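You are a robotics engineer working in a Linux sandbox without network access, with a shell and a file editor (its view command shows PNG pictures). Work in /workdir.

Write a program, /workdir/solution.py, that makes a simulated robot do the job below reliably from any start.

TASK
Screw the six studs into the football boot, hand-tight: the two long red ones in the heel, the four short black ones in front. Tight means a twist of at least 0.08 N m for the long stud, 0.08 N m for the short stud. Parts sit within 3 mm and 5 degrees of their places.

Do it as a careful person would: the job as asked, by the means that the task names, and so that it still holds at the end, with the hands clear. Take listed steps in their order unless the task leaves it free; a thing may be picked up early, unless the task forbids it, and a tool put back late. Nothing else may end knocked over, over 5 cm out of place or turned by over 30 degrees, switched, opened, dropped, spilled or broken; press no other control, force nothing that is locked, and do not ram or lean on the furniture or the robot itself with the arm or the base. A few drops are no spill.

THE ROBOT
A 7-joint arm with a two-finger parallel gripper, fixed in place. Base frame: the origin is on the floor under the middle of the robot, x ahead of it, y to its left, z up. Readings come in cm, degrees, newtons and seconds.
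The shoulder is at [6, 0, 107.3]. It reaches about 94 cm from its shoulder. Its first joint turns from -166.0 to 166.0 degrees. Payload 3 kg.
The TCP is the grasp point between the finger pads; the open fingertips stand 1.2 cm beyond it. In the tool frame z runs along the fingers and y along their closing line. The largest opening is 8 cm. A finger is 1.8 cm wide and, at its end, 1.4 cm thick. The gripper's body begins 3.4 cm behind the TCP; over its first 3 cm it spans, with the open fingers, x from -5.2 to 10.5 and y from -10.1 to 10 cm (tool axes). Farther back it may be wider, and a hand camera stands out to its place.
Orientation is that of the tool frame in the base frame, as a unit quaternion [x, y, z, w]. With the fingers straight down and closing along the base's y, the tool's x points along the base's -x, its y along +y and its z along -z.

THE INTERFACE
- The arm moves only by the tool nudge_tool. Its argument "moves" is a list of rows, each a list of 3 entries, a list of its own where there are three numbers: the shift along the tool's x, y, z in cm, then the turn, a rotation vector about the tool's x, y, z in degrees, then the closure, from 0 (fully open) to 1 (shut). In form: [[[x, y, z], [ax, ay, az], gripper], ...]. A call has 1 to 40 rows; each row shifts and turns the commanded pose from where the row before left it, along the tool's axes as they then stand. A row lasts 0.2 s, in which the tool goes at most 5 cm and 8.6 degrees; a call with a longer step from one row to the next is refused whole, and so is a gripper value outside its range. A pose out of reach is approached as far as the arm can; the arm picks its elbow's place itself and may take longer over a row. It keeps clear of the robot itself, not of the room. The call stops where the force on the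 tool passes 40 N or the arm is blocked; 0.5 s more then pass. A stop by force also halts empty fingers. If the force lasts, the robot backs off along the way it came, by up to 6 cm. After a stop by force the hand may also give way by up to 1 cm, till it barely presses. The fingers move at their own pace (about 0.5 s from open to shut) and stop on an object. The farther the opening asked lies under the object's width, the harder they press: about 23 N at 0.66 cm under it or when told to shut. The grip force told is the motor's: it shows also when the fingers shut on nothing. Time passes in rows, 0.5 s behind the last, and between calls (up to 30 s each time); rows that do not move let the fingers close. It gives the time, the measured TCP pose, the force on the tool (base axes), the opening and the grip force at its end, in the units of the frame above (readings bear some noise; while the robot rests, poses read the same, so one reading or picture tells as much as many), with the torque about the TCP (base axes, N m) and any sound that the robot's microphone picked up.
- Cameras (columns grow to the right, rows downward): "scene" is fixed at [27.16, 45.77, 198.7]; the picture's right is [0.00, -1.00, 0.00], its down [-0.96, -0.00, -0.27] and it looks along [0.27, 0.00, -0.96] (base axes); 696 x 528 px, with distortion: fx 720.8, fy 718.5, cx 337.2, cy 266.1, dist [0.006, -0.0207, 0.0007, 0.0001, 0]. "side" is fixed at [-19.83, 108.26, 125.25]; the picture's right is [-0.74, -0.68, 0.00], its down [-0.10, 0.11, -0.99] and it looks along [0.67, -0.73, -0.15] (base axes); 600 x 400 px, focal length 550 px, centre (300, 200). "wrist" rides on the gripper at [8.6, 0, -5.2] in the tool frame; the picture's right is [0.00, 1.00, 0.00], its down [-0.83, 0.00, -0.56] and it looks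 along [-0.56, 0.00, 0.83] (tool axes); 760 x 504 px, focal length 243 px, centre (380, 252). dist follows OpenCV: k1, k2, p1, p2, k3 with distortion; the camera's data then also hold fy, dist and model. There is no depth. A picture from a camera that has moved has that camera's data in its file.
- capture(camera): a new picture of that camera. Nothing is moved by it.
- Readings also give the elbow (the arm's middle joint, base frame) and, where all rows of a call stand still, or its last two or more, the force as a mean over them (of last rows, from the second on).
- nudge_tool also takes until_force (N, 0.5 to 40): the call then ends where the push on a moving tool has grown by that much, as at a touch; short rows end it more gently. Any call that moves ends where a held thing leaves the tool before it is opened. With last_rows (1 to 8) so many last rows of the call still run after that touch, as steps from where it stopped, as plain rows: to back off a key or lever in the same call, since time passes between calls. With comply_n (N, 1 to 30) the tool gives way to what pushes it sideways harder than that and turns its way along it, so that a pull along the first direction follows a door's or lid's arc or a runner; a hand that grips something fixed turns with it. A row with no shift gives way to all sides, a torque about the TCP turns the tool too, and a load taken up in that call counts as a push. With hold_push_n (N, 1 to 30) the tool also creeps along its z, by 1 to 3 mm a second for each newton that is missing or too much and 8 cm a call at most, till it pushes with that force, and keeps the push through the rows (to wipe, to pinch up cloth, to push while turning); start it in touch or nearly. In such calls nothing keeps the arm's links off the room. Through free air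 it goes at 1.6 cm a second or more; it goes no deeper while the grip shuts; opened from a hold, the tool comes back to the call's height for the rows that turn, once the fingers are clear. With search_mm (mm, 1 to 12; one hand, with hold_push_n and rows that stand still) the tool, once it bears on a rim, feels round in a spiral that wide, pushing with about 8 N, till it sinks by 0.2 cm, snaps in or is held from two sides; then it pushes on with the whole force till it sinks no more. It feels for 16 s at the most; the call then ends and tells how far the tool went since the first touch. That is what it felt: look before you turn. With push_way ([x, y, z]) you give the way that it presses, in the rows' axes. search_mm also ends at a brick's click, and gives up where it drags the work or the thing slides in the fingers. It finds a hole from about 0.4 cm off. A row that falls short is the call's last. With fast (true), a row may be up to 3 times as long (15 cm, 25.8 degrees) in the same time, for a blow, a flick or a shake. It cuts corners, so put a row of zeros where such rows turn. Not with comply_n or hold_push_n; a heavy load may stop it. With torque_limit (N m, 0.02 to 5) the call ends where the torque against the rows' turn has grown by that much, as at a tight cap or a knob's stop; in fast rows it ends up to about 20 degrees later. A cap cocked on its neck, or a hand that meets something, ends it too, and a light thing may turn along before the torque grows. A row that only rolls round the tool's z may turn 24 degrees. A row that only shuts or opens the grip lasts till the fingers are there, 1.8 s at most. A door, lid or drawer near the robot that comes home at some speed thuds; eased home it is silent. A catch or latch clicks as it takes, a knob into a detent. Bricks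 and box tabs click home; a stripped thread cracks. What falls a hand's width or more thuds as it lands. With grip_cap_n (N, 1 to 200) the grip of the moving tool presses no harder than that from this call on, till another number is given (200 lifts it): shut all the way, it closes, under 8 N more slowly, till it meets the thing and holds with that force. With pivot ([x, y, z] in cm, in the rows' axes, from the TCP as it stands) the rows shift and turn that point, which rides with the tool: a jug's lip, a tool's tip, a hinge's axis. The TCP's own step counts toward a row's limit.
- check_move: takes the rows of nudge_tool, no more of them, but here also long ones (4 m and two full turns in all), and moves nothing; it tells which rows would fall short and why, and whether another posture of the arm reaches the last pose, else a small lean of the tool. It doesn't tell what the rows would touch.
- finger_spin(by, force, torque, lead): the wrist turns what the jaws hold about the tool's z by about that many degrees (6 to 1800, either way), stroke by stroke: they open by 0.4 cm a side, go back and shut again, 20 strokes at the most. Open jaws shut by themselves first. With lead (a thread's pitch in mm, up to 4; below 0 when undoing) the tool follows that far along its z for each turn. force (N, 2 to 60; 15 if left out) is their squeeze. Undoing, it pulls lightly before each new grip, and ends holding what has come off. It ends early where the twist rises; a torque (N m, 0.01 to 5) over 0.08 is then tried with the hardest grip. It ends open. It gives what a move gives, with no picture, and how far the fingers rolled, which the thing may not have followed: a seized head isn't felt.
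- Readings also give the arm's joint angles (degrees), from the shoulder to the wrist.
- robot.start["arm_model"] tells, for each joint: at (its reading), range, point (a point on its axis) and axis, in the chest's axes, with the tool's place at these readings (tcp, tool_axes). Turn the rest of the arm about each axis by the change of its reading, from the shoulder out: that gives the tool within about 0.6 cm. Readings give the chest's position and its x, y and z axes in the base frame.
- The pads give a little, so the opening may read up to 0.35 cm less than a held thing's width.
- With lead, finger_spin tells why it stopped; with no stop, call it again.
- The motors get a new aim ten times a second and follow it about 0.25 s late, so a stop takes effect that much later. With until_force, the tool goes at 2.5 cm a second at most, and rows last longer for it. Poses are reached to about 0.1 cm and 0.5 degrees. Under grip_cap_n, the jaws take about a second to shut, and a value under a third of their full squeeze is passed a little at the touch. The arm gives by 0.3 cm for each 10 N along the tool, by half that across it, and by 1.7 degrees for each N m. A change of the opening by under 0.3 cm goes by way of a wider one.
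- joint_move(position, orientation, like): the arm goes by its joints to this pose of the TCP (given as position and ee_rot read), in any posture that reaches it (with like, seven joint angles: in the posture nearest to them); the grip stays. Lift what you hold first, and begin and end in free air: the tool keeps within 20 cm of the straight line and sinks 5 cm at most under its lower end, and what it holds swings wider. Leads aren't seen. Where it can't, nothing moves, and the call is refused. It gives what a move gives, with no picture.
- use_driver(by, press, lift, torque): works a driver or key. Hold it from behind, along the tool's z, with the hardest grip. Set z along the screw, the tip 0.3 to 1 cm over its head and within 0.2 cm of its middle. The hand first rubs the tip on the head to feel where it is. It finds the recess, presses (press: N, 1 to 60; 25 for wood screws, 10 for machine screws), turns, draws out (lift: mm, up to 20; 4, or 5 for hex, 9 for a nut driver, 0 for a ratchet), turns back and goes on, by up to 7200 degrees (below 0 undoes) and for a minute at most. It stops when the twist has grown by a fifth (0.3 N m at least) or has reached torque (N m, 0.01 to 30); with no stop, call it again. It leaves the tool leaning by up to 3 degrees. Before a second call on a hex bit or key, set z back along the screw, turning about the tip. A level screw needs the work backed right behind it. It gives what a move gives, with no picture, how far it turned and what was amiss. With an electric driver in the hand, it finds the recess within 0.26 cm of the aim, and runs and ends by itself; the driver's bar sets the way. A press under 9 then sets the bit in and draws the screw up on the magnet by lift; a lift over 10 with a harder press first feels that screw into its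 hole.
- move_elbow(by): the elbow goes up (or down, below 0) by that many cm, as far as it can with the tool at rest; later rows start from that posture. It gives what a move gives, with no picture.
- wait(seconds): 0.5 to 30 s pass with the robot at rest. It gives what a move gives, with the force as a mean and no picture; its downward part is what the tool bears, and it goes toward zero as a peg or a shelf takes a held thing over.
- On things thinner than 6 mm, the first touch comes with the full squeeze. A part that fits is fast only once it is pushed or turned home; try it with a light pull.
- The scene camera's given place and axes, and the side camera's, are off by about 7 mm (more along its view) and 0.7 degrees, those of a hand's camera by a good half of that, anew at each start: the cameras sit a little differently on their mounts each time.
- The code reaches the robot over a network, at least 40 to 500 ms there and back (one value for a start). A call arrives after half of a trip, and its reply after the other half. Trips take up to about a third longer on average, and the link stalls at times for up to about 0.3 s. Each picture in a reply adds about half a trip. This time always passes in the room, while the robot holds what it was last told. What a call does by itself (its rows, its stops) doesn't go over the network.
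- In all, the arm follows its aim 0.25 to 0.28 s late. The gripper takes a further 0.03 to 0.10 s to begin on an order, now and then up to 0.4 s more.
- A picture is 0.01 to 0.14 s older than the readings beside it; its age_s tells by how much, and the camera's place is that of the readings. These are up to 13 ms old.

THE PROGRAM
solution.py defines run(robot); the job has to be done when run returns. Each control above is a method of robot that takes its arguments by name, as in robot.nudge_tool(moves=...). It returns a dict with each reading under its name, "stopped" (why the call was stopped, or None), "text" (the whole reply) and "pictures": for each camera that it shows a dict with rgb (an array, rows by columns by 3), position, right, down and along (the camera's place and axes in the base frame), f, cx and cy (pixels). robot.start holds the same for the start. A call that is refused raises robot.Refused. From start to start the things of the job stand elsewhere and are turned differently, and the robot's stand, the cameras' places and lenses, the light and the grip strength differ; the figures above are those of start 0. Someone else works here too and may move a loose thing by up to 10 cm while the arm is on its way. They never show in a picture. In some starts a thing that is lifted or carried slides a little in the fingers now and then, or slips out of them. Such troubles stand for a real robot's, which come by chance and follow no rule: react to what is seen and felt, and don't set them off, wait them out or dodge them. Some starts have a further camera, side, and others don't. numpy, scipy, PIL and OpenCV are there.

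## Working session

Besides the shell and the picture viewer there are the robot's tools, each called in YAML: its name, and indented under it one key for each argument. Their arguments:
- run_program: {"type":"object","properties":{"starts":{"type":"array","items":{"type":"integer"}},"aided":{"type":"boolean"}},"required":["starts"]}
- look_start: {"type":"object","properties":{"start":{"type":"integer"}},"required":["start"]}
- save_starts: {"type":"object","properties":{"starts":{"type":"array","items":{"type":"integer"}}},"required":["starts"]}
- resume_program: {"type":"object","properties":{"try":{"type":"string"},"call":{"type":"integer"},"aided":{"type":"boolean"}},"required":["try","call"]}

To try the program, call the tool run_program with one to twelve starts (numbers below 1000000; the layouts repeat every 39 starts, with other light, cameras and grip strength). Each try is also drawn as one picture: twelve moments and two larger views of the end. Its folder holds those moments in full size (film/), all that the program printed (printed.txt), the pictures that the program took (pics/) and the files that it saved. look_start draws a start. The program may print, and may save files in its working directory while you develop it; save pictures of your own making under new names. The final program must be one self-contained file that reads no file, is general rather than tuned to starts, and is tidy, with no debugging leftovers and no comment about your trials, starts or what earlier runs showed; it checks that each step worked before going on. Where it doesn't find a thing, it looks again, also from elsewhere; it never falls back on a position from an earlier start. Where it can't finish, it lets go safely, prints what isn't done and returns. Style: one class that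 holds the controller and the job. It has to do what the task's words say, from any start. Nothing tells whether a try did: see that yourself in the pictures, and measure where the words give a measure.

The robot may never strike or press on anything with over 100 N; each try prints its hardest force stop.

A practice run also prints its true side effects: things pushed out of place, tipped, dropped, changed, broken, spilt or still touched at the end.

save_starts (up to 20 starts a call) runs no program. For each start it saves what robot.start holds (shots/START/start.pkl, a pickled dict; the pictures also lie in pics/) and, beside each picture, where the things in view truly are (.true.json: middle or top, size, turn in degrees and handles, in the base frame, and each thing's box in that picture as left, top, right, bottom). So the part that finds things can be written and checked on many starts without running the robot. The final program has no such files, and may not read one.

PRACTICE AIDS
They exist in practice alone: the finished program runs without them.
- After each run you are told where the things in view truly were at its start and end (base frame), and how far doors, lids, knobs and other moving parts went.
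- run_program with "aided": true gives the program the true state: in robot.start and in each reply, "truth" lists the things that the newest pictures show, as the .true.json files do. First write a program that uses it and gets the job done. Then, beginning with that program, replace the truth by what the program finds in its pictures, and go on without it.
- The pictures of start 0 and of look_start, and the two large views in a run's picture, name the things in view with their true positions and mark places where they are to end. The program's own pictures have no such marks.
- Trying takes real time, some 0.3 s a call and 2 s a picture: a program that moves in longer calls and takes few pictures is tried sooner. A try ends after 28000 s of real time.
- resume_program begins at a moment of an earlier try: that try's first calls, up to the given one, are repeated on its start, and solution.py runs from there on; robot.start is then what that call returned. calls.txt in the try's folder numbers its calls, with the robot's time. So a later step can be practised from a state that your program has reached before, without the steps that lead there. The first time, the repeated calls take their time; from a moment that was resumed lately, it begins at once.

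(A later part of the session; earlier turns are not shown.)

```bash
            for outline, label in parts[i]:
                cv2.fillConvexPoly(labels, cv2.convexHull(outline), label, 8, 4)
        return labels

    def paint(self, crop, labels, palette):
        image = cv2.resize(np.take(palette, labels, 0), (self.CROP,) * 2, interpolation=cv2.INTER_AREA)
        return cv2.GaussianBlur(image, (0, 0), crop.blur)

    def fit_colours(self, crop, labels):
        """The colours of the drawn faces, and the background, that explain the close-up best."""
        cover = self.paint(crop, labels, np.eye(12, dtype=np.float32))
        behind = self.fill_in(crop.rgb, cv2.erode((cover[..., 0] > 0.97) * crop.clear[..., 0], np.ones((2, 2))), 2)
        faces = (cover[..., 1:] * crop.clear).reshape(-1, 11)
        rest = ((crop.rgb - cover[..., :1] * behind) * crop.clear).reshape(-1, 3)
        body = faces[:, 2:].sum(1) ** 2
        plain = body @ rest / (body.sum() + 1e-3)
        palette = np.zeros((12, 4), np.float32)
        palette[0, 3] = 1
        palette[1:, :3] = plain + np.linalg.solve(faces.T @ faces + 0.5 * np.eye(11),
                                                  faces.T @ (rest - faces.sum(1)[:, None] * plain))
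        return palette, behind

    def mismatch(self, crops, stud, middle, turn, colours=None):
        """Differences between the close-ups and the drawn stud: in kinds of colour alone, or,
        with colours (one entry for each close-up; None fits them anew), in the pictures too."""
        kinds = np.zeros((12, 4), np.float32)
        kinds[0, 3], kinds[1:, 0], kinds[3:, 1] = 1, 1, stud.long
        kinds[1:, 2] = [0.2, 0.5] + [0 if stud.long else 0.1] * 9
        parts = []
        for i, crop in enumerate(crops):
            labels = self.draw_stud(crop, stud, middle, turn)
            drawn = self.paint(crop, labels, kinds)
            parts.append(0.35 * (drawn[..., :3] + drawn[..., 3:] * crop.clutter - crop.kinds) * crop.clear)
            if colours:
                palette, behind = colours[i] or self.fit_colours(crop, labels)
                drawn = self.paint(crop, labels, palette)
                miss = (drawn[..., :3] + drawn[..., 3:] * behind - crop.rgb) * crop.clear
                parts.append(miss / np.sqrt(1 + 4 * miss ** 2))
        return np.ravel(parts)

    def refine(self, crops, stud, middle, turn, steps, exact=True, rounds=3, stiffness=0.0):
        """Improves a pose by multiples of steps (rows of shift and rotation vector);
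        stiffness ties it to the pose given. Returns the cost and the pose."""
        def pose(x):
            return middle + x @ steps[:, :3], rotation(x @ steps[:, 3:]) @ turn

        def misses(x):
            return np.r_[self.mismatch(crops, stud, *pose(x), colours), stiffness * x]

        x, colours = np.zeros(len(steps)), None
        for _ in range(rounds):
            if exact:
                colours = [self.fit_colours(crop, self.draw_stud(crop, stud, *pose(x))) for crop in crops]
            now = misses(x)
            cost = now @ now
            slopes = np.array([misses(x + d) - misses(x - d) for d in np.eye(len(x))]) / 2
            normal = slopes @ slopes.T
            normal += (0.01 * np.trace(normal) / len(x) + 1e-6) * np.eye(len(x))
            step, start = -np.linalg.solve(normal, slopes @ now), x
            for factor in (0.5, 1, 2, 4):
                trial = np.sum(misses(start + factor * step) ** 2)
                if trial < cost:
                    x, cost = start + factor * step, trial
            if abs(x - start).max() < 0.15:
                break
        return cost, *pose(x)

    def polish(self, crops, stud, middle, turn, upright):
        """Finds how the hexagon is turned, and refines the pose on the pictures' own colours."""
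        for _ in range(2):
            spins = [turn @ rotation(angle * UP) for angle in np.arange(-30, 30, 7.5)]
            turn = min(spins, key=lambda t: np.sum(self.mismatch(crops, stud, middle, t, [None] * len(crops)) ** 2))
            steps = np.diag([0.04] * 3 + [3.0] * 3)[[0, 1, 2, 5] if upright else slice(6)]
            cost, middle, turn = self.refine(crops, stud, middle, turn, steps)
        return cost, middle, turn

    def likeness(self, crop, stud):
        """How well the stud's colour fills its drawn outline and stands out from the rest."""
        inside = self.paint(crop, self.draw_stud(crop, stud, stud.middle, stud.turn),
                            (np.arange(12) > 2).astype(np.float32)) * crop.clear[..., 0]
        colour = crop.kinds[..., 1] if stud.long else crop.kinds[..., 0] - crop.kinds[..., 1]
        around = (crop.radius > 1.5) * (crop.radius < 1.9) * crop.clear[..., 0]
        return ((colour * inside).sum() / (inside.sum() + 5)
                - 0.7 * (colour * around).sum() / (around.sum() + 5))

    def fit_pose(self, views, stud):
        """Sets the stud's pose from views of it, trying all ways in which it may rest."""
        stud.points, middle = self.stud_points(stud.long), stud.middle
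        for _ in range(3):
            normal, target = 0.02 * np.eye(3), 0.02 * middle
            for crop in (self.close_up(view, middle) for view in views):
                own = (crop.kinds - crop.clutter)[..., int(stud.long)]
                m = cv2.moments((np.maximum(own, 0) * crop.clear[..., 0] * (crop.radius < 1.7) + 1e-6).astype(np.float32))
                ray = unit(np.linalg.solve(crop.matrix, [m["m10"], m["m01"], m["m00"]]))
                across = np.eye(3) - np.outer(ray, ray)
                normal, target = normal + across, target + across @ crop.eye
            middle = np.linalg.solve(normal, target)
        if np.linalg.norm(middle - stud.middle) > 3:
            raise RuntimeError("the stud is not where it was")
        crops = [self.close_up(view, middle) for view in views]
        turns = [Rotation.from_euler("ZY", (azimuth, tilt), degrees=True).as_matrix()
                 for tilt, count in ((37, 8), (65, 10), (98, 16), (150, 8), (180, 1))
                 for azimuth in np.arange(count) * 360 / count]
        seeds = []
        for turn in sorted(turns, key=lambda t: np.sum(self.mismatch(crops, stud, middle, t) ** 2)):
            if len(seeds) < 4 and all(turn[:, 2] @ seed[:, 2] < 0.5 for seed in seeds):
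                seeds.append(turn)
        shifts = 0.06 * np.eye(6)[:3]
        rough = [self.refine(crops, stud, middle, np.eye(3), shifts, exact=False, rounds=4)]
        rough += [self.refine(crops, stud, middle, turn, np.vstack([shifts, np.c_[np.zeros((2, 3)), 5 * turn.T[:2]]]),
                              exact=False, rounds=4) for turn in seeds]
        best = self.polish(crops, stud, *rough[0][1:], upright=True)
        best, least = (0.88 * best[0], *best[1:]), min(fit[0] for fit in rough)
        for cost, middle, turn in rough[1:]:
            if cost < 1.5 * least and turn[2, 2] < 0.98:
                best = min(best, self.polish(crops, stud, middle, turn, upright=False), key=lambda fit: fit[0])
        _, stud.middle, stud.turn = best
        if min(self.likeness(crop, stud) for crop in crops) < 0.3:
            raise RuntimeError("the stud is not where it was")

    def inspect(self, stud):
        """Looks at a stud closely from two sides and finds its pose."""
        yaw, tilt, distance = combinations(np.arange(0, 360, 15), (-24, -12, 0, 12, 24), (6.5, 9, 12, 15))
        turns = attitude(yaw, tilt)
        places = stud.middle - turns[:, :, 2] * distance[:, None]
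        eyes = places + turns @ (8.6, 0, -5.2)
        sights = unit(eyes - stud.middle)
        line = stud.middle + sights[:, None] * np.array([1.5, 3, 5, 7, 9, 11, 13])[:, None]
        wish = (distance / 4 + 3 * ramp(self.gap(line, stud).min(1), 1.3, 0.5)
                + abs(np.degrees(np.arccos(sights[:, 2])) - 38) / 20)
        wish[self.gap(line, stud).min(1) < 0.3] = np.inf
        views = []
        for _ in range(2):
            cost = wish + self.rate(places, turns, self.width)
            best = cost.argmin()
            if not np.isfinite(cost[best]):
                raise RuntimeError("the stud cannot be seen from close by")
            self.travel(places[best], turns[best])
            views.append(self.look())
            wish = wish + 8 * ramp(np.degrees(np.arccos(np.clip(sights @ sights[best], -1, 1))), 55, 0)
        self.fit_pose(views, stud)
        return views

    # ------------------------------------------------------------------ picking up and setting down

    def pad_reach(self, lean):
        """How far a pad extends from its middle along a stud that it holds at that lean."""
        return abs(heading(lean)[..., :2]) @ self.PAD_HALF[::-1]

    def grip_place(self, seat, axis, turn, lean, start):
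        """The TCP for pads that begin at start along the axis of a stud."""
        return seat + axis * np.asarray(start + self.pad_reach(lean))[..., None] - self.PAD_MIDDLE * turn[..., 2]

    def plan_grip(self, stud, socket):
        """Chooses how to take a stud: best on the hexagon so that it can go straight in, else so
        that it can be propped up for another grip, else anyhow."""
        axis = stud.turn[:, 2]
        seat = stud.middle - stud.turn @ self.stud_middle(stud.long)
        flats = stud.turn[:, :2] @ heading(np.arange(0.0, 180, 60))[:, :2].T
        square = bearing(flats[:, 0]) + 30 if axis[2] > 0.97 else bearing(axis)
        yaw, tilt, on_hexagon, lift = combinations(square + np.arange(0, 360, 15), np.arange(-30, 46, 7.5),
                                                   (1, 0), np.arange(0, 0.8, 0.15))
        turns = attitude(yaw, tilt)
        local = axis @ turns
        skew = np.degrees(np.arcsin(abs(local[:, 1]).clip(0, 1)))
        lean = np.degrees(np.arctan2(local[:, 0], -local[:, 2]))
        along = unit(axis - local[:, 1:2] * turns[:, :, 1])
        places = self.grip_place(seat, along, turns, lean, np.where(on_hexagon, self.PAD_OVER_SEAT, -0.2))
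        held_at = seat + along * np.where(on_hexagon, self.BODY_TOP[stud.long] - 0.15, 0.09)[:, None]
        askew = skew > 20
        places[askew], held_at[askew] = stud.middle - self.PAD_MIDDLE * turns[askew, :, 2], stud.middle
        places += turns[:, :, 1] * np.sum((stud.middle - places) * turns[:, :, 1], 1, keepdims=True)
        places += lift[:, None] * UP
        inside = np.einsum("ni,nij->nj", held_at - places, turns)[:, ::2] - (0, self.PAD_MIDDLE)
        bite = (self.PAD_HALF - abs(inside)).min(1)
        off_flat = np.degrees(np.arccos(abs(turns[:, :, 1] @ flats).max(1).clip(0, 1)))
        leans = np.arange(-50, 51, 10)
        can_enter = np.array([self.sweep(socket, t) is not None for t in leans])
        direct = ((on_hexagon > 0) & (skew < 12) & (abs(lean) < 52)
                  & (np.interp(lean, leans, can_enter) > 0.99))
        can_prop = ~askew & (lean < self.PROPPED_TILT + 47) & (lean > -self.PROPPED_TILT - 35)
        cost = np.where(direct, abs(lean) / 25 + off_flat / 15,
                        np.where(can_prop, 6 + 2 * on_hexagon, 12 + 2 * on_hexagon + np.maximum(abs(lean) - 125, 0) / 10))
        cost += np.minimum(skew, 110 - skew) / 8 + 3 * ramp(bite, 0.4, 0.05) + abs(tilt) / 60 + lift
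        cost[(bite < 0.08) | (askew & (on_hexagon > 0))] = np.inf
        best = Record(cost=np.inf)
        order = [i for i in cost.argsort() if np.isfinite(cost[i])]
        for batch in (np.array(order[i:i + 150]) for i in range(0, len(order), 150)):
            if cost[batch[0]] > best.cost:
                break
            for play, extra in ((1.2, 0), (0.65, 1.2)):
                for wide in set(askew[batch]):
                    some, opening = batch[askew[batch] == wide], play + (2.5 if wide else 1.9)
                    total = cost[some] + extra + self.rate(places[some], turns[some], opening, stud,
                                                           -self.APPROACH * turns[some, :, 2])
                    for place, turn in stud.blocked:
                        total[(np.linalg.norm(turn_between(turn, turns[some]), axis=1) < 20)] += 5
                    if total.min() < best.cost:
                        i = some[total.argmin()]
                        best = Record(cost=total.min(), place=places[i], turn=turns[i], opening=opening,
                                      direct=direct[i], askew=askew[i])
        if not np.isfinite(best.cost):
            raise RuntimeError("there is no room to take the stud")
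        return best

    def pick_up(self, stud, socket):
        """Takes a stud; tells whether it is held so that it can go into the socket."""
        self.set_fingers(6.0)
        views = self.inspect(stud)
        grip = self.plan_grip(stud, socket)
        self.set_fingers(grip.opening)
        back = -self.APPROACH * grip.turn[:, :, ][:, 2]
        self.travel(grip.place + back, grip.turn)
        views.append(self.look())
        before = Record(middle=stud.middle, turn=stud.turn)
        crops = [self.close_up(view, stud.middle) for view in views]
        if crops[2].clear[crops[2].radius < 1].mean() > 0.5 and self.likeness(crops[2], stud) < 0.25:
            raise RuntimeError("the stud is not where it was")
        _, stud.middle, stud.turn = self.polish(crops, stud, stud.middle, stud.turn, stud.turn[2, 2] > 0.9999)
        if np.linalg.norm(stud.middle - before.middle) > 0.4:
            raise RuntimeError("the stud is not where it was")
        place = grip.place + (stud.middle - before.middle) * (1, 1, 0.5)
        self.settle(place + back, grip.turn)
        if self.glide(place, grip.turn, step=0.4, until_force=5):
            if np.linalg.norm(self.place - place) > 0.2:
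                stud.blocked.append((place, grip.turn))
                self.glide(place + back)
                raise RuntimeError("something is in the fingers' way")
        else:
            self.settle(place, grip.turn, within=0.12)
        opening = self.set_fingers(0)
        self.studs.remove(stud)
        if not 1.3 < opening < 2.9:
            raise RuntimeError("the fingers did not get the stud")
        middle, turn = (stud.middle - self.place) @ self.turn, self.turn.T @ stud.turn
        if not grip.askew:
            axis = unit(turn[:, 2] * (1, 0, 1))
            turn = np.column_stack([(0, 1, 0), np.cross(axis, (0, 1, 0)), axis])
        stud.middle, stud.turn = middle * (1, 0, 1), turn
        self.held = stud
        self.glide(self.place + 2.5 * UP, step=0.8)
        return grip.direct and opening < 1.88

    def look_in_hand(self):
        """Corrects the held stud's pose in the tool frame, in case it has slid."""
        stud, view = self.held, self.look()
        middle, turn = view.place + view.turn @ stud.middle, view.turn @ stud.turn
        if view.opening > 1.7:
            turn = turn @ rotation(30 * UP)
        across = view.turn[:, 1]
        steps = np.array([np.r_[0.05 * UP, STILL], np.r_[0.04 * np.cross(across, UP), STILL], np.r_[STILL, 2 * across]])
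        crops = [self.close_up(view, middle)]
        middle = min((middle - drop * UP for drop in np.arange(-0.3, 0.91, 0.1)),
                     key=lambda m: np.sum(self.mismatch(crops, stud, m, turn, [None]) ** 2))
        _, middle, turned = self.refine(crops, stud, middle, turn, steps, rounds=5, stiffness=0.5)
        stud.middle = (middle - view.place) @ view.turn
        stud.turn = view.turn.T @ turned @ turn.T @ view.turn @ stud.turn

    def set_down(self):
        """Puts the held stud on free counter: propped up if the hand can tilt enough for that,
        else lying, and pointing where the next grip has room."""
        stud = self.held
        rows, columns = np.nonzero(self.free_counter[::10, ::10] > 3)
        spots = self.map_point(10 * columns, 10 * rows)
        crowding = (2 * ramp(self.gap(spots + 9 * UP), 9, 3) + 3 * ramp(self.gap(spots + 4 * UP), 4, 2)
                    + 3 * ramp(self.free_counter[10 * rows, 10 * columns], 8, 3)
                    + np.linalg.norm(spots - self.place, axis=1) / 60)
        tilts = np.arange(-30, 46, 3.0)
        slants = np.degrees(np.arccos((attitude(0, tilts) @ stud.turn[:, 2])[:, 2].clip(-1, 1)))
        outcome = np.minimum(abs(slants - self.PROPPED_TILT) / 2, 6 + abs(slants - 97) / 8) + abs(tilts) / 40
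        spot, yaw, choice = combinations(crowding.argsort()[:36:3], np.arange(0, 360, 20), outcome.argsort()[:4])
        if not len(spot):
            raise RuntimeError("there is no free counter")
        spot, choice = spot.astype(int), choice.astype(int)
        turns = attitude(yaw, tilts[choice])
        points = stud.middle + (stud.points - self.stud_middle(stud.long)) @ stud.turn.T
        places = spots[spot] - (turns @ stud.middle) * (1, 1, 0)
        places[:, 2] -= (points @ turns[:, 2].T).min(0)
        next_turns = attitude(bearing(turns @ stud.turn[:, 2]), -22)
        cost = (crowding[spot] + outcome[choice]
                + self.rate(places + 0.45 * UP, turns, 3.0, approach=np.tile(2 * UP, (len(spot), 1)))
                + np.minimum(self.rate(spots[spot] + 2.5 * UP, next_turns, 3.0), 6))
        best = cost.argmin()
        if not np.isfinite(cost[best]):
            raise RuntimeError("there is no room to set the stud down")
        place, turn = places[best], turns[best]
        self.travel(place + 2 * UP, turn)
        self.glide(place + 1.0 * UP, turn, step=0.3, until_force=3)
        self.glide(place - 0.5 * UP, turn, step=0.08, until_force=2.5)
        stud.middle = self.place + self.turn @ stud.middle
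        self.set_fingers(self.reading["opening"] + 1.2)
        self.glide(self.place - self.APPROACH * turn[:, 2], step=0.8)
        self.studs.insert(0, stud)

    # ------------------------------------------------------------------ screwing in

    def socket_pose(self, socket, yaw, lean, height):
        """The pose that holds a stud whose seat is that high over the socket."""
        turn = attitude(yaw, lean)
        return self.grip_place(self.sockets[socket] + height * UP, UP, turn, lean, self.PAD_OVER_SEAT), turn

    def sweep(self, socket, lean):
        """The longest clockwise stroke possible over a socket at that lean: first yaw and span."""
        yaws = np.arange(360.0, 0, -10)
        places, turns = self.socket_pose(socket, yaws, lean, 0.1)
        held, self.held = self.held, None
        free = np.isfinite(self.rate(places, turns, 2.8, approach=np.tile(2 * UP, (len(yaws), 1))))
        self.held = held
        joints = self.postures(places, turns)[0]
        onward = free & np.roll(free, -1) & (abs(np.roll(joints, -1, 0) - joints).max(1) < 25)
        spans = [np.r_[np.roll(onward, -i), False].argmin() for i in range(len(yaws))]
        first = int(np.argmax(spans))
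        return (yaws[first], 10 * spans[first]) if spans[first] > 1 else None

    def caught(self):
        """Whether the thread's mouth holds the shank from two sides; centres the hand if so."""
        start, side, stops = self.place + 0.03 * UP, self.turn[:, 1], []
        for way in (1, -1):
            if not self.glide(start + 0.4 * way * side, step=0.05, until_force=3.5):
                self.glide(start)
                return False
            stops.append(self.place)
        return np.linalg.norm(stops[0] - stops[1]) < 0.3

    def feel_for_thread(self):
        """Slides the shank in a widening spiral until the thread's mouth holds it."""
        if self.caught():
            return True
        angles = np.sqrt(np.arange(1, 71) / 70) * 1080
        spiral = self.place + heading(angles) * (angles / 1080 * 0.7)[:, None]
        for part in np.split(spiral, [20, 45]):
            self.glide(part[0], step=0.1, until_force=3)
            if self.follow(part, [self.turn] * len(part), until_force=3) and self.caught():
                return True
        return False

    def start_thread(self, socket):
        """Sets the held stud's shank into the socket; returns the lean and the span left to turn."""
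        stud, hole = self.held, self.sockets[socket]
        shank_end = -self.stud_middle(stud.long) - self.SHANK * UP

        def plan(error):
            lean = np.degrees(np.arctan2(stud.turn[0, 2], -stud.turn[2, 2])) + error
            stroke = self.sweep(socket, lean) if abs(lean) < 60 else None
            if stroke is None:
                raise RuntimeError("the stud is held too far askew")
            turn = attitude(stroke[0], lean)
            return hole - turn @ (stud.middle + stud.turn @ shank_end), turn, lean, stroke[1]

        for error in (0, 5, -5):
            place, turn, lean, span = plan(error)
            self.travel(place + 1.8 * UP, turn)
            self.look_in_hand()
            place, turn, lean, span = plan(error)
            if np.linalg.norm(turn_between(self.turn, turn)) > 15:
                self.travel(place + 1.8 * UP, turn)
            self.settle(place + 0.8 * UP, turn)
            if self.glide(place - 0.5 * UP, turn, step=0.1, until_force=3) and self.feel_for_thread():
                self.glide(self.place - 0.5 * UP, step=0.06, until_force=3)
                return lean, span
            self.glide(self.place + 1.8 * UP, step=0.5)
        raise RuntimeError("the thread was not found")

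    def turn_about(self, socket, angle, push=0.0, **options):
        """Turns the hand clockwise about the socket; returns how far it went and whether a guard ended it."""
        hole, start = self.sockets[socket], bearing(self.turn[:, 1])
        if self.turn[2, 2] < -0.9995 and np.linalg.norm((self.place - hole)[:2]) < 0.12:
            count = int(abs(angle) / 23.5) + 1
            rows = [(push * UP, STILL)] * (push > 0) + [(STILL, angle / count * UP)] * count
            stopped = self.nudge(rows, **options)
        else:
            count = int(abs(angle) / 8.3) + 1
            part = np.arange(1, count + 1)[:, None] / count
            spins = rotation(-angle * part * UP)
            sink = push + part * angle / 360 * self.PITCH * (push > 0)
            stopped = self.follow(hole + spins @ (self.place - hole) - sink * UP, spins @ self.turn, **options)
        return (start - bearing(self.turn[:, 1]) + 15 * np.sign(angle)) % (360 * np.sign(angle)) - 15 * np.sign(angle), stopped

    def tighten(self, socket, lean, span):
        """Turns the stud in, stroke by stroke, until the wrist feels it tight."""
        turned, _ = self.turn_about(socket, min(span, 180), push=0.08, torque_limit=self.TIGHT_TORQUE)
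        strokes = {t: self.sweep(socket, t) for t in (0, -10, 10, -17, 17, -24, 24, -31, 31)}
        lean = max(strokes, key=lambda t: (strokes[t] or (0, -99))[1] - 1.5 * abs(t))
        first, span = strokes[lean] or (0, 0)
        if span < 70:
            raise RuntimeError("there is no room to turn the stud")
        rise = 0.0
        while turned < 3000:
            height = max(self.SHANK - max(turned - 200, 0) / 360 * self.PITCH, 0) + rise
            flat = bearing(self.turn[:, 1]) + 90 + 30 * (self.reading["opening"] > 1.72)
            late = (first - flat + 3) % 60 - 3
            place, turn = self.socket_pose(socket, first - late, lean, height)
            self.set_fingers(2.8)
            if np.linalg.norm(self.turn[:, 2] - turn[:, 2]) < 0.03 and not lean:
                now, then = self.postures(np.array([self.place, place]), np.array([self.turn, turn]))[0][:, 6]
                self.turn_about(socket, then - now)
            elif abs(np.degrees(np.arcsin(self.turn[2, 0])) - lean) < 2:
                self.turn_about(socket, -((first - late - bearing(self.turn[:, 1]) - 90) % 360))
            else:
                self.glide(self.place + 2 * UP, step=0.8)
                self.travel(place + 2 * UP, turn)
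                self.settle(place + 2 * UP, turn)
                self.glide(place, turn, step=0.4, until_force=5)
            self.settle(place, turn)
            opening = self.set_fingers(0)
            if opening < 1.3:
                raise RuntimeError("the stud is gone from the socket")
            if opening > 1.88:
                rise += 0.15
                if rise > 0.7:
                    raise RuntimeError("the stud does not go in")
                continue
            angle, stopped = self.turn_about(socket, span - late, push=0.08, torque_limit=self.TIGHT_TORQUE)
            turned += angle
            if stopped:
                self.nudge([(STILL, STILL)] * 3)
                twist = self.reading["moment"][2]
                if abs(twist) > 0.11:
                    return turned, twist
        raise RuntimeError("the stud does not get tight")

    def is_seated(self, socket):
        """Looks whether the socket's stud is there with its flange on the sole."""
        long = socket < 2
        stud = Record(long=long, points=self.stud_points(long))
        middle = self.sockets[socket] + self.stud_middle(long)
        crops = [self.close_up(self.look(), middle)]
        flat = rotation(bearing(self.turn[:, 1]) * UP)
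        _, stud.middle, stud.turn = min(
            (self.refine(crops, stud, middle + height * UP, flat, np.array([np.r_[0.04 * UP, STILL], np.r_[STILL, 3 * UP]]))
             for height in (0, 0.25, 0.5)), key=lambda fit: fit[0])
        return self.likeness(crops[0], stud) > 0.3 and stud.middle[2] - middle[2] < 0.22

    # ------------------------------------------------------------------ the job

    def fill(self, socket):
        """One go at a socket: it either gets its stud, or a stud is brought into a better pose."""
        studs = [stud for stud in self.studs if stud.long == (socket < 2)]
        if not studs:
            raise RuntimeError("no stud of that kind is in sight")
        stud = studs[0]
        stud.blocked = getattr(stud, "blocked", [])
        if not self.pick_up(stud, socket):
            self.set_down()
            return
        turned, twist = self.tighten(socket, *self.start_thread(socket))
        self.set_fingers(3.5)
        self.glide(self.place + 2 * UP, step=0.8)
        self.done.add(socket)
        if not self.is_seated(socket):
            print("NOT SEATED")
        print(f"The {self.SOCKET_NAMES[socket]} stud is tight at {abs(twist):.2f} N m after {turned / 360:.1f} turns.")

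    def let_go(self):
        """Frees the hand without dropping anything, and lifts it."""
        if self.held:
            self.set_down()
        else:
            self.set_fingers(max(self.reading["opening"], 3.0))
            self.glide(self.place + 2.5 * UP, step=0.8)

    def work(self):
        self.find_boot()
        self.survey(self.measure_boot() + self.look_around())
        for socket in range(6):
            setbacks = 0
            for _ in range(12):
                try:
                    self.fill(socket)
                except RuntimeError as trouble:
                    print(f"At the {self.SOCKET_NAMES[socket]} socket:", trouble)
                    setbacks += 1
                    self.let_go()
                    self.survey(self.look_around(thorough=setbacks > 1))
                if socket in self.done or setbacks > 3:
                    break

    def run(self):
        try:
            self.work()
            self.travel(*self.view_pose(self.on_boot(9, -3), self.yaw - 90, 0, 26))
        except (RuntimeError, self.robot.Refused) as trouble:
            print("Stopped:", trouble)
        missing = [name for k, name in enumerate(self.SOCKET_NAMES) if k not in self.done]
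        print("Not done: " + ", ".join(missing) + "." if missing else "All six studs are in and tight.")


def run(robot):
    StudFitter(robot).run()
E
cat > dev/off.py <<'E'
"""offline helpers"""
import sys,pickle,glob,time,numpy as np,cv2
sys.path[:0]=['/workdir/src','/workdir/dev']
from main import *
from mont import mont
class Fake:
    class Refused(Exception): pass
    def __init__(s,start): s.start=start
def old(s):
    info=pickle.load(open(f'/workdir/runs/007_start{s}/info.pkl','rb')); F=StudFitter(Fake(info['start'])); F.find_boot()
    def load(f):
        p=pickle.load(open(f,'rb')); v=F.make_view(p); v.place,v.turn,v.opening=p['tcp'],p['R'],p['opening']; return F.aim_view(v,F.mount)
    V=[load(f) for f in sorted(glob.glob(f'/workdir/runs/007_start{s}/x*_cal.pkl'))]
    F.match_boot(V[0]); ok=F.calibrate(V)
    return F,info,V,[load(f) for f in sorted(glob.glob(f'/workdir/runs/007_start{s}/x*_stud.pkl'))],ok
def inboot(F,p): d=np.asarray(p)-F.origin; return np.array([d@heading(F.yaw),d@heading(F.yaw+90),d[2]+F.SOLE_HEIGHT])
E
cat > dev/t1.py <<'E'
from off import *
for s in (13,37,30,28,21):
    F,info,V,S,ok=old(s); t=time.time(); F.survey(V+S[::3]); 
    print(s,ok,F.mount.round(2),'card',inboot(F,F.card[0]).round(1),round(wrap(bearing(F.card[1])-F.yaw-90)),'rack',F.rack[0].round(1),round(F.rack[1]),round(time.time()-t,1))
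    T=info['studs']
    print('   ',[(int(x.long),round(float(x.score),2),round(float(min(np.linalg.norm(x.middle-t['centre']) for t in T)),1)) for x in F.studs],len(T))
    st=[t for t in T if t['foot_top_z'][0]<=90.9 or t is T[3]]
    for k,t in enumerate(st):
        x=Record(middle=np.array(t['centre'])+[.3,-.2,.3],long=t['name'][0]=='l'); t0=time.time()
        try: F.fit_pose(S[3*k:3*k+3],x)
        except RuntimeError as e: print('     ',e)
        c=x.middle+x.turn[:,2]*((2.45 if x.long else 1.95)/2-.55-F.stud_middle(x.long)[2])
        print('     ',t['name'][0],t['tilt'],(c-t['centre']).round(2),np.degrees(np.arccos(min(1,x.turn[2,2]))).round(),wrap(bearing(x.turn[:,0])-t['yaw']-30,60).round(),[round(float(F.likeness(F.close_up(v,x.middle),x)),2) for v in S[3*k:3*k+3]],round(time.time()-t0,1))
E
cd dev; python3 t1.py
```

```text
13 True [-0.04  0.13 -0.18 -0.07  0.01 -0.3 ] card [-32.   12.2  -0. ] 0 rack [31.1 55.  91.6] 3 5.7
    [(1, 1.12, 0.5), (0, 0.99, 0.5), (0, 0.98, 0.5), (0, 0.97, 0.5), (0, 0.96, 0.6), (1, 0.92, 0.4), (0, 0.47, 18.2), (0, 0.45, 12.6), (0, 0.44, 14.1), (0, 0.44, 13.2), (0, 0.43, 11.8), (0, 0.43, 22.5), (0, 0.4, 15.5), (0, 0.37, 9.2), (0, 0.35, 6.9), (0, 0.35, 8.2), (0, 0.34, 18.0), (0, 0.34, 25.9), (0, 0.34, 6.8), (0, 0.33, 10.8), (0, 0.32, 21.1), (0, 0.31, 15.8)] 6
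      l 48 [ 0.15 -0.06 -0.15] 55.0 -5.0 [0.87, 0.85, 0.81] 1.0
      s 0 [ 0.08  0.02 -0.09] 0.0 1.0 [0.68, 0.62, 0.64] 1.7
      s 0 [ 0.11  0.08 -0.09] 0.0 -1.0 [0.71, 0.59, 0.62] 1.8
37 True [-0.03  0.03  0.77  0.07  0.44  0.19] card [-32.    5.6  -0. ] 7 rack [17.4 60.6 91.6] -44 6.1
    [(1, 1.11, 0.5), (0, 0.99, 0.4), (0, 0.98, 0.5), (0, 0.93, 0.4), (0, 0.88, 0.4), (1, 0.85, 0.3), (0, 0.45, 17.8), (0, 0.44, 23.4), (0, 0.41, 19.2), (0, 0.41, 21.1), (0, 0.37, 6.9), (0, 0.36, 4.4), (0, 0.35, 7.7)] 6
      l 96 [-0.04  0.04 -0.04] 92.0 -7.0 [0.89, 0.82, 0.84] 0.9
      l 0 [-0.06 -0.04  0.01] 0.0 -1.0 [0.61, 0.69, 0.71] 0.6
      s 0 [-0.04  0.08 -0.1 ] 0.0 1.0 [0.65, 0.66, 0.62] 2.0
      s 0 [-0.08  0.08 -0.01] 0.0 -0.0 [0.57, 0.6, 0.61] 1.9
      s 100 [-0.11  0.07 -0.12] 99.0 27.0 [0.73, 0.82, 0.7] 1.5
30 True [-0.08 -0.22  0.4   0.06 -0.06 -0.09] card [-32.   11.4  -0. ] 0 rack [56.1 22.  91.6] -89 4.6
    [(0, 0.99, 0.4), (0, 0.99, 0.4), (0, 0.99, 0.4), (0, 0.98, 0.5), (1, 0.95, 0.3), (1, 0.86, 0.4), (0, 0.44, 17.6), (0, 0.44, 13.6), (0, 0.43, 13.6), (0, 0.42, 10.6), (0, 0.42, 11.8), (0, 0.41, 19.6), (0, 0.41, 12.8), (0, 0.41, 8.7), (0, 0.4, 16.1), (0, 0.39, 8.7), (0, 0.38, 13.0), (0, 0.38, 10.5), (0, 0.38, 7.9), (0, 0.35, 12.0), (0, 0.35, 11.1), (0, 0.33, 17.7), (0, 0.32, 7.3), (0, 0.31, 16.0), (0, 0.3, 7.9)] 6
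      l 0 [ 0.15  0.08 -0.13] 0.0 1.0 [0.74, 0.8, 0.8] 0.6
      s 153 [ 0.12  0.17 -0.08] 148.0 -9.0 [0.91, 0.93, 0.88] 1.9
      s 0 [ 0.08  0.13 -0.07] 0.0 -0.0 [0.8, 0.69, 0.71] 1.2
28 True [ 0.   -0.3  -0.29 -0.24  0.31  0.02] card [-32.   18.7  -0. ] -15 rack [49.6 37.6 91.6] -85 4.6
    [(0, 0.99, 0.5), (0, 0.99, 0.5), (0, 0.98, 0.4), (0, 0.97, 0.4), (1, 0.88, 0.4), (1, 0.79, 0.5), (0, 0.43, 11.8), (0, 0.4, 25.8), (0, 0.34, 24.2), (0, 0.34, 5.7), (0, 0.34, 8.2), (0, 0.33, 6.2), (0, 0.33, 20.2), (0, 0.32, 6.8), (0, 0.32, 7.2), (0, 0.31, 5.7), (0, 0.31, 22.3), (0, 0.3, 13.6)] 6
      the stud is not where it was
      l 0 [ 0.03  0.13 -0.14] 0.0 0.0 [0.74, 0.0, 0.79] 1.0
      s 0 [-0.02  0.12 -0.04] 0.0 1.0 [0.81, 0.7, 0.74] 1.0
      s 0 [-0.09  0.11 -0.01] 0.0 -2.0 [0.77, 0.64, 0.64] 1.9
21 True [ 0.4   0.28 -0.57 -0.17 -0.09 -0.03] card [-32.    6.3  -0. ] 3 rack [62.6 35.1 91.6] -3 4.6
    [(1, 1.12, 0.0), (1, 1.01, 0.4), (0, 0.99, 0.1), (0, 0.98, 0.4), (0, 0.97, 0.4), (0, 0.97, 0.4), (0, 0.51, 21.8), (0, 0.49, 17.3), (0, 0.48, 13.8), (0, 0.48, 15.3), (0, 0.47, 18.8), (0, 0.47, 20.4), (0, 0.46, 15.3), (0, 0.46, 13.8), (0, 0.45, 16.3), (0, 0.44, 8.6), (0, 0.43, 20.6), (0, 0.43, 4.8), (0, 0.43, 12.0), (0, 0.42, 11.1), (0, 0.42, 22.7), (0, 0.4, 10.2), (0, 0.39, 17.2), (0, 0.38, 16.8), (0, 0.38, 3.6), (0, 0.37, 13.5), (0, 0.36, 11.7), (0, 0.33, 6.4), (0, 0.33, 11.2), (0, 0.32, 8.9), (0, 0.31, 14.3)] 6
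      l 96 [ 0.09  0.06 -0.12] 96.0 -16.0 [0.86, 0.89, 0.93] 0.9
      s 0 [ 0.1   0.08 -0.13] 0.0 1.0 [0.87, 0.78, 0.79] 0.6
      s 0 [ 0.06  0.1  -0.07] 0.0 -1.0 [0.67, 0.65, 0.64] 1.8
```

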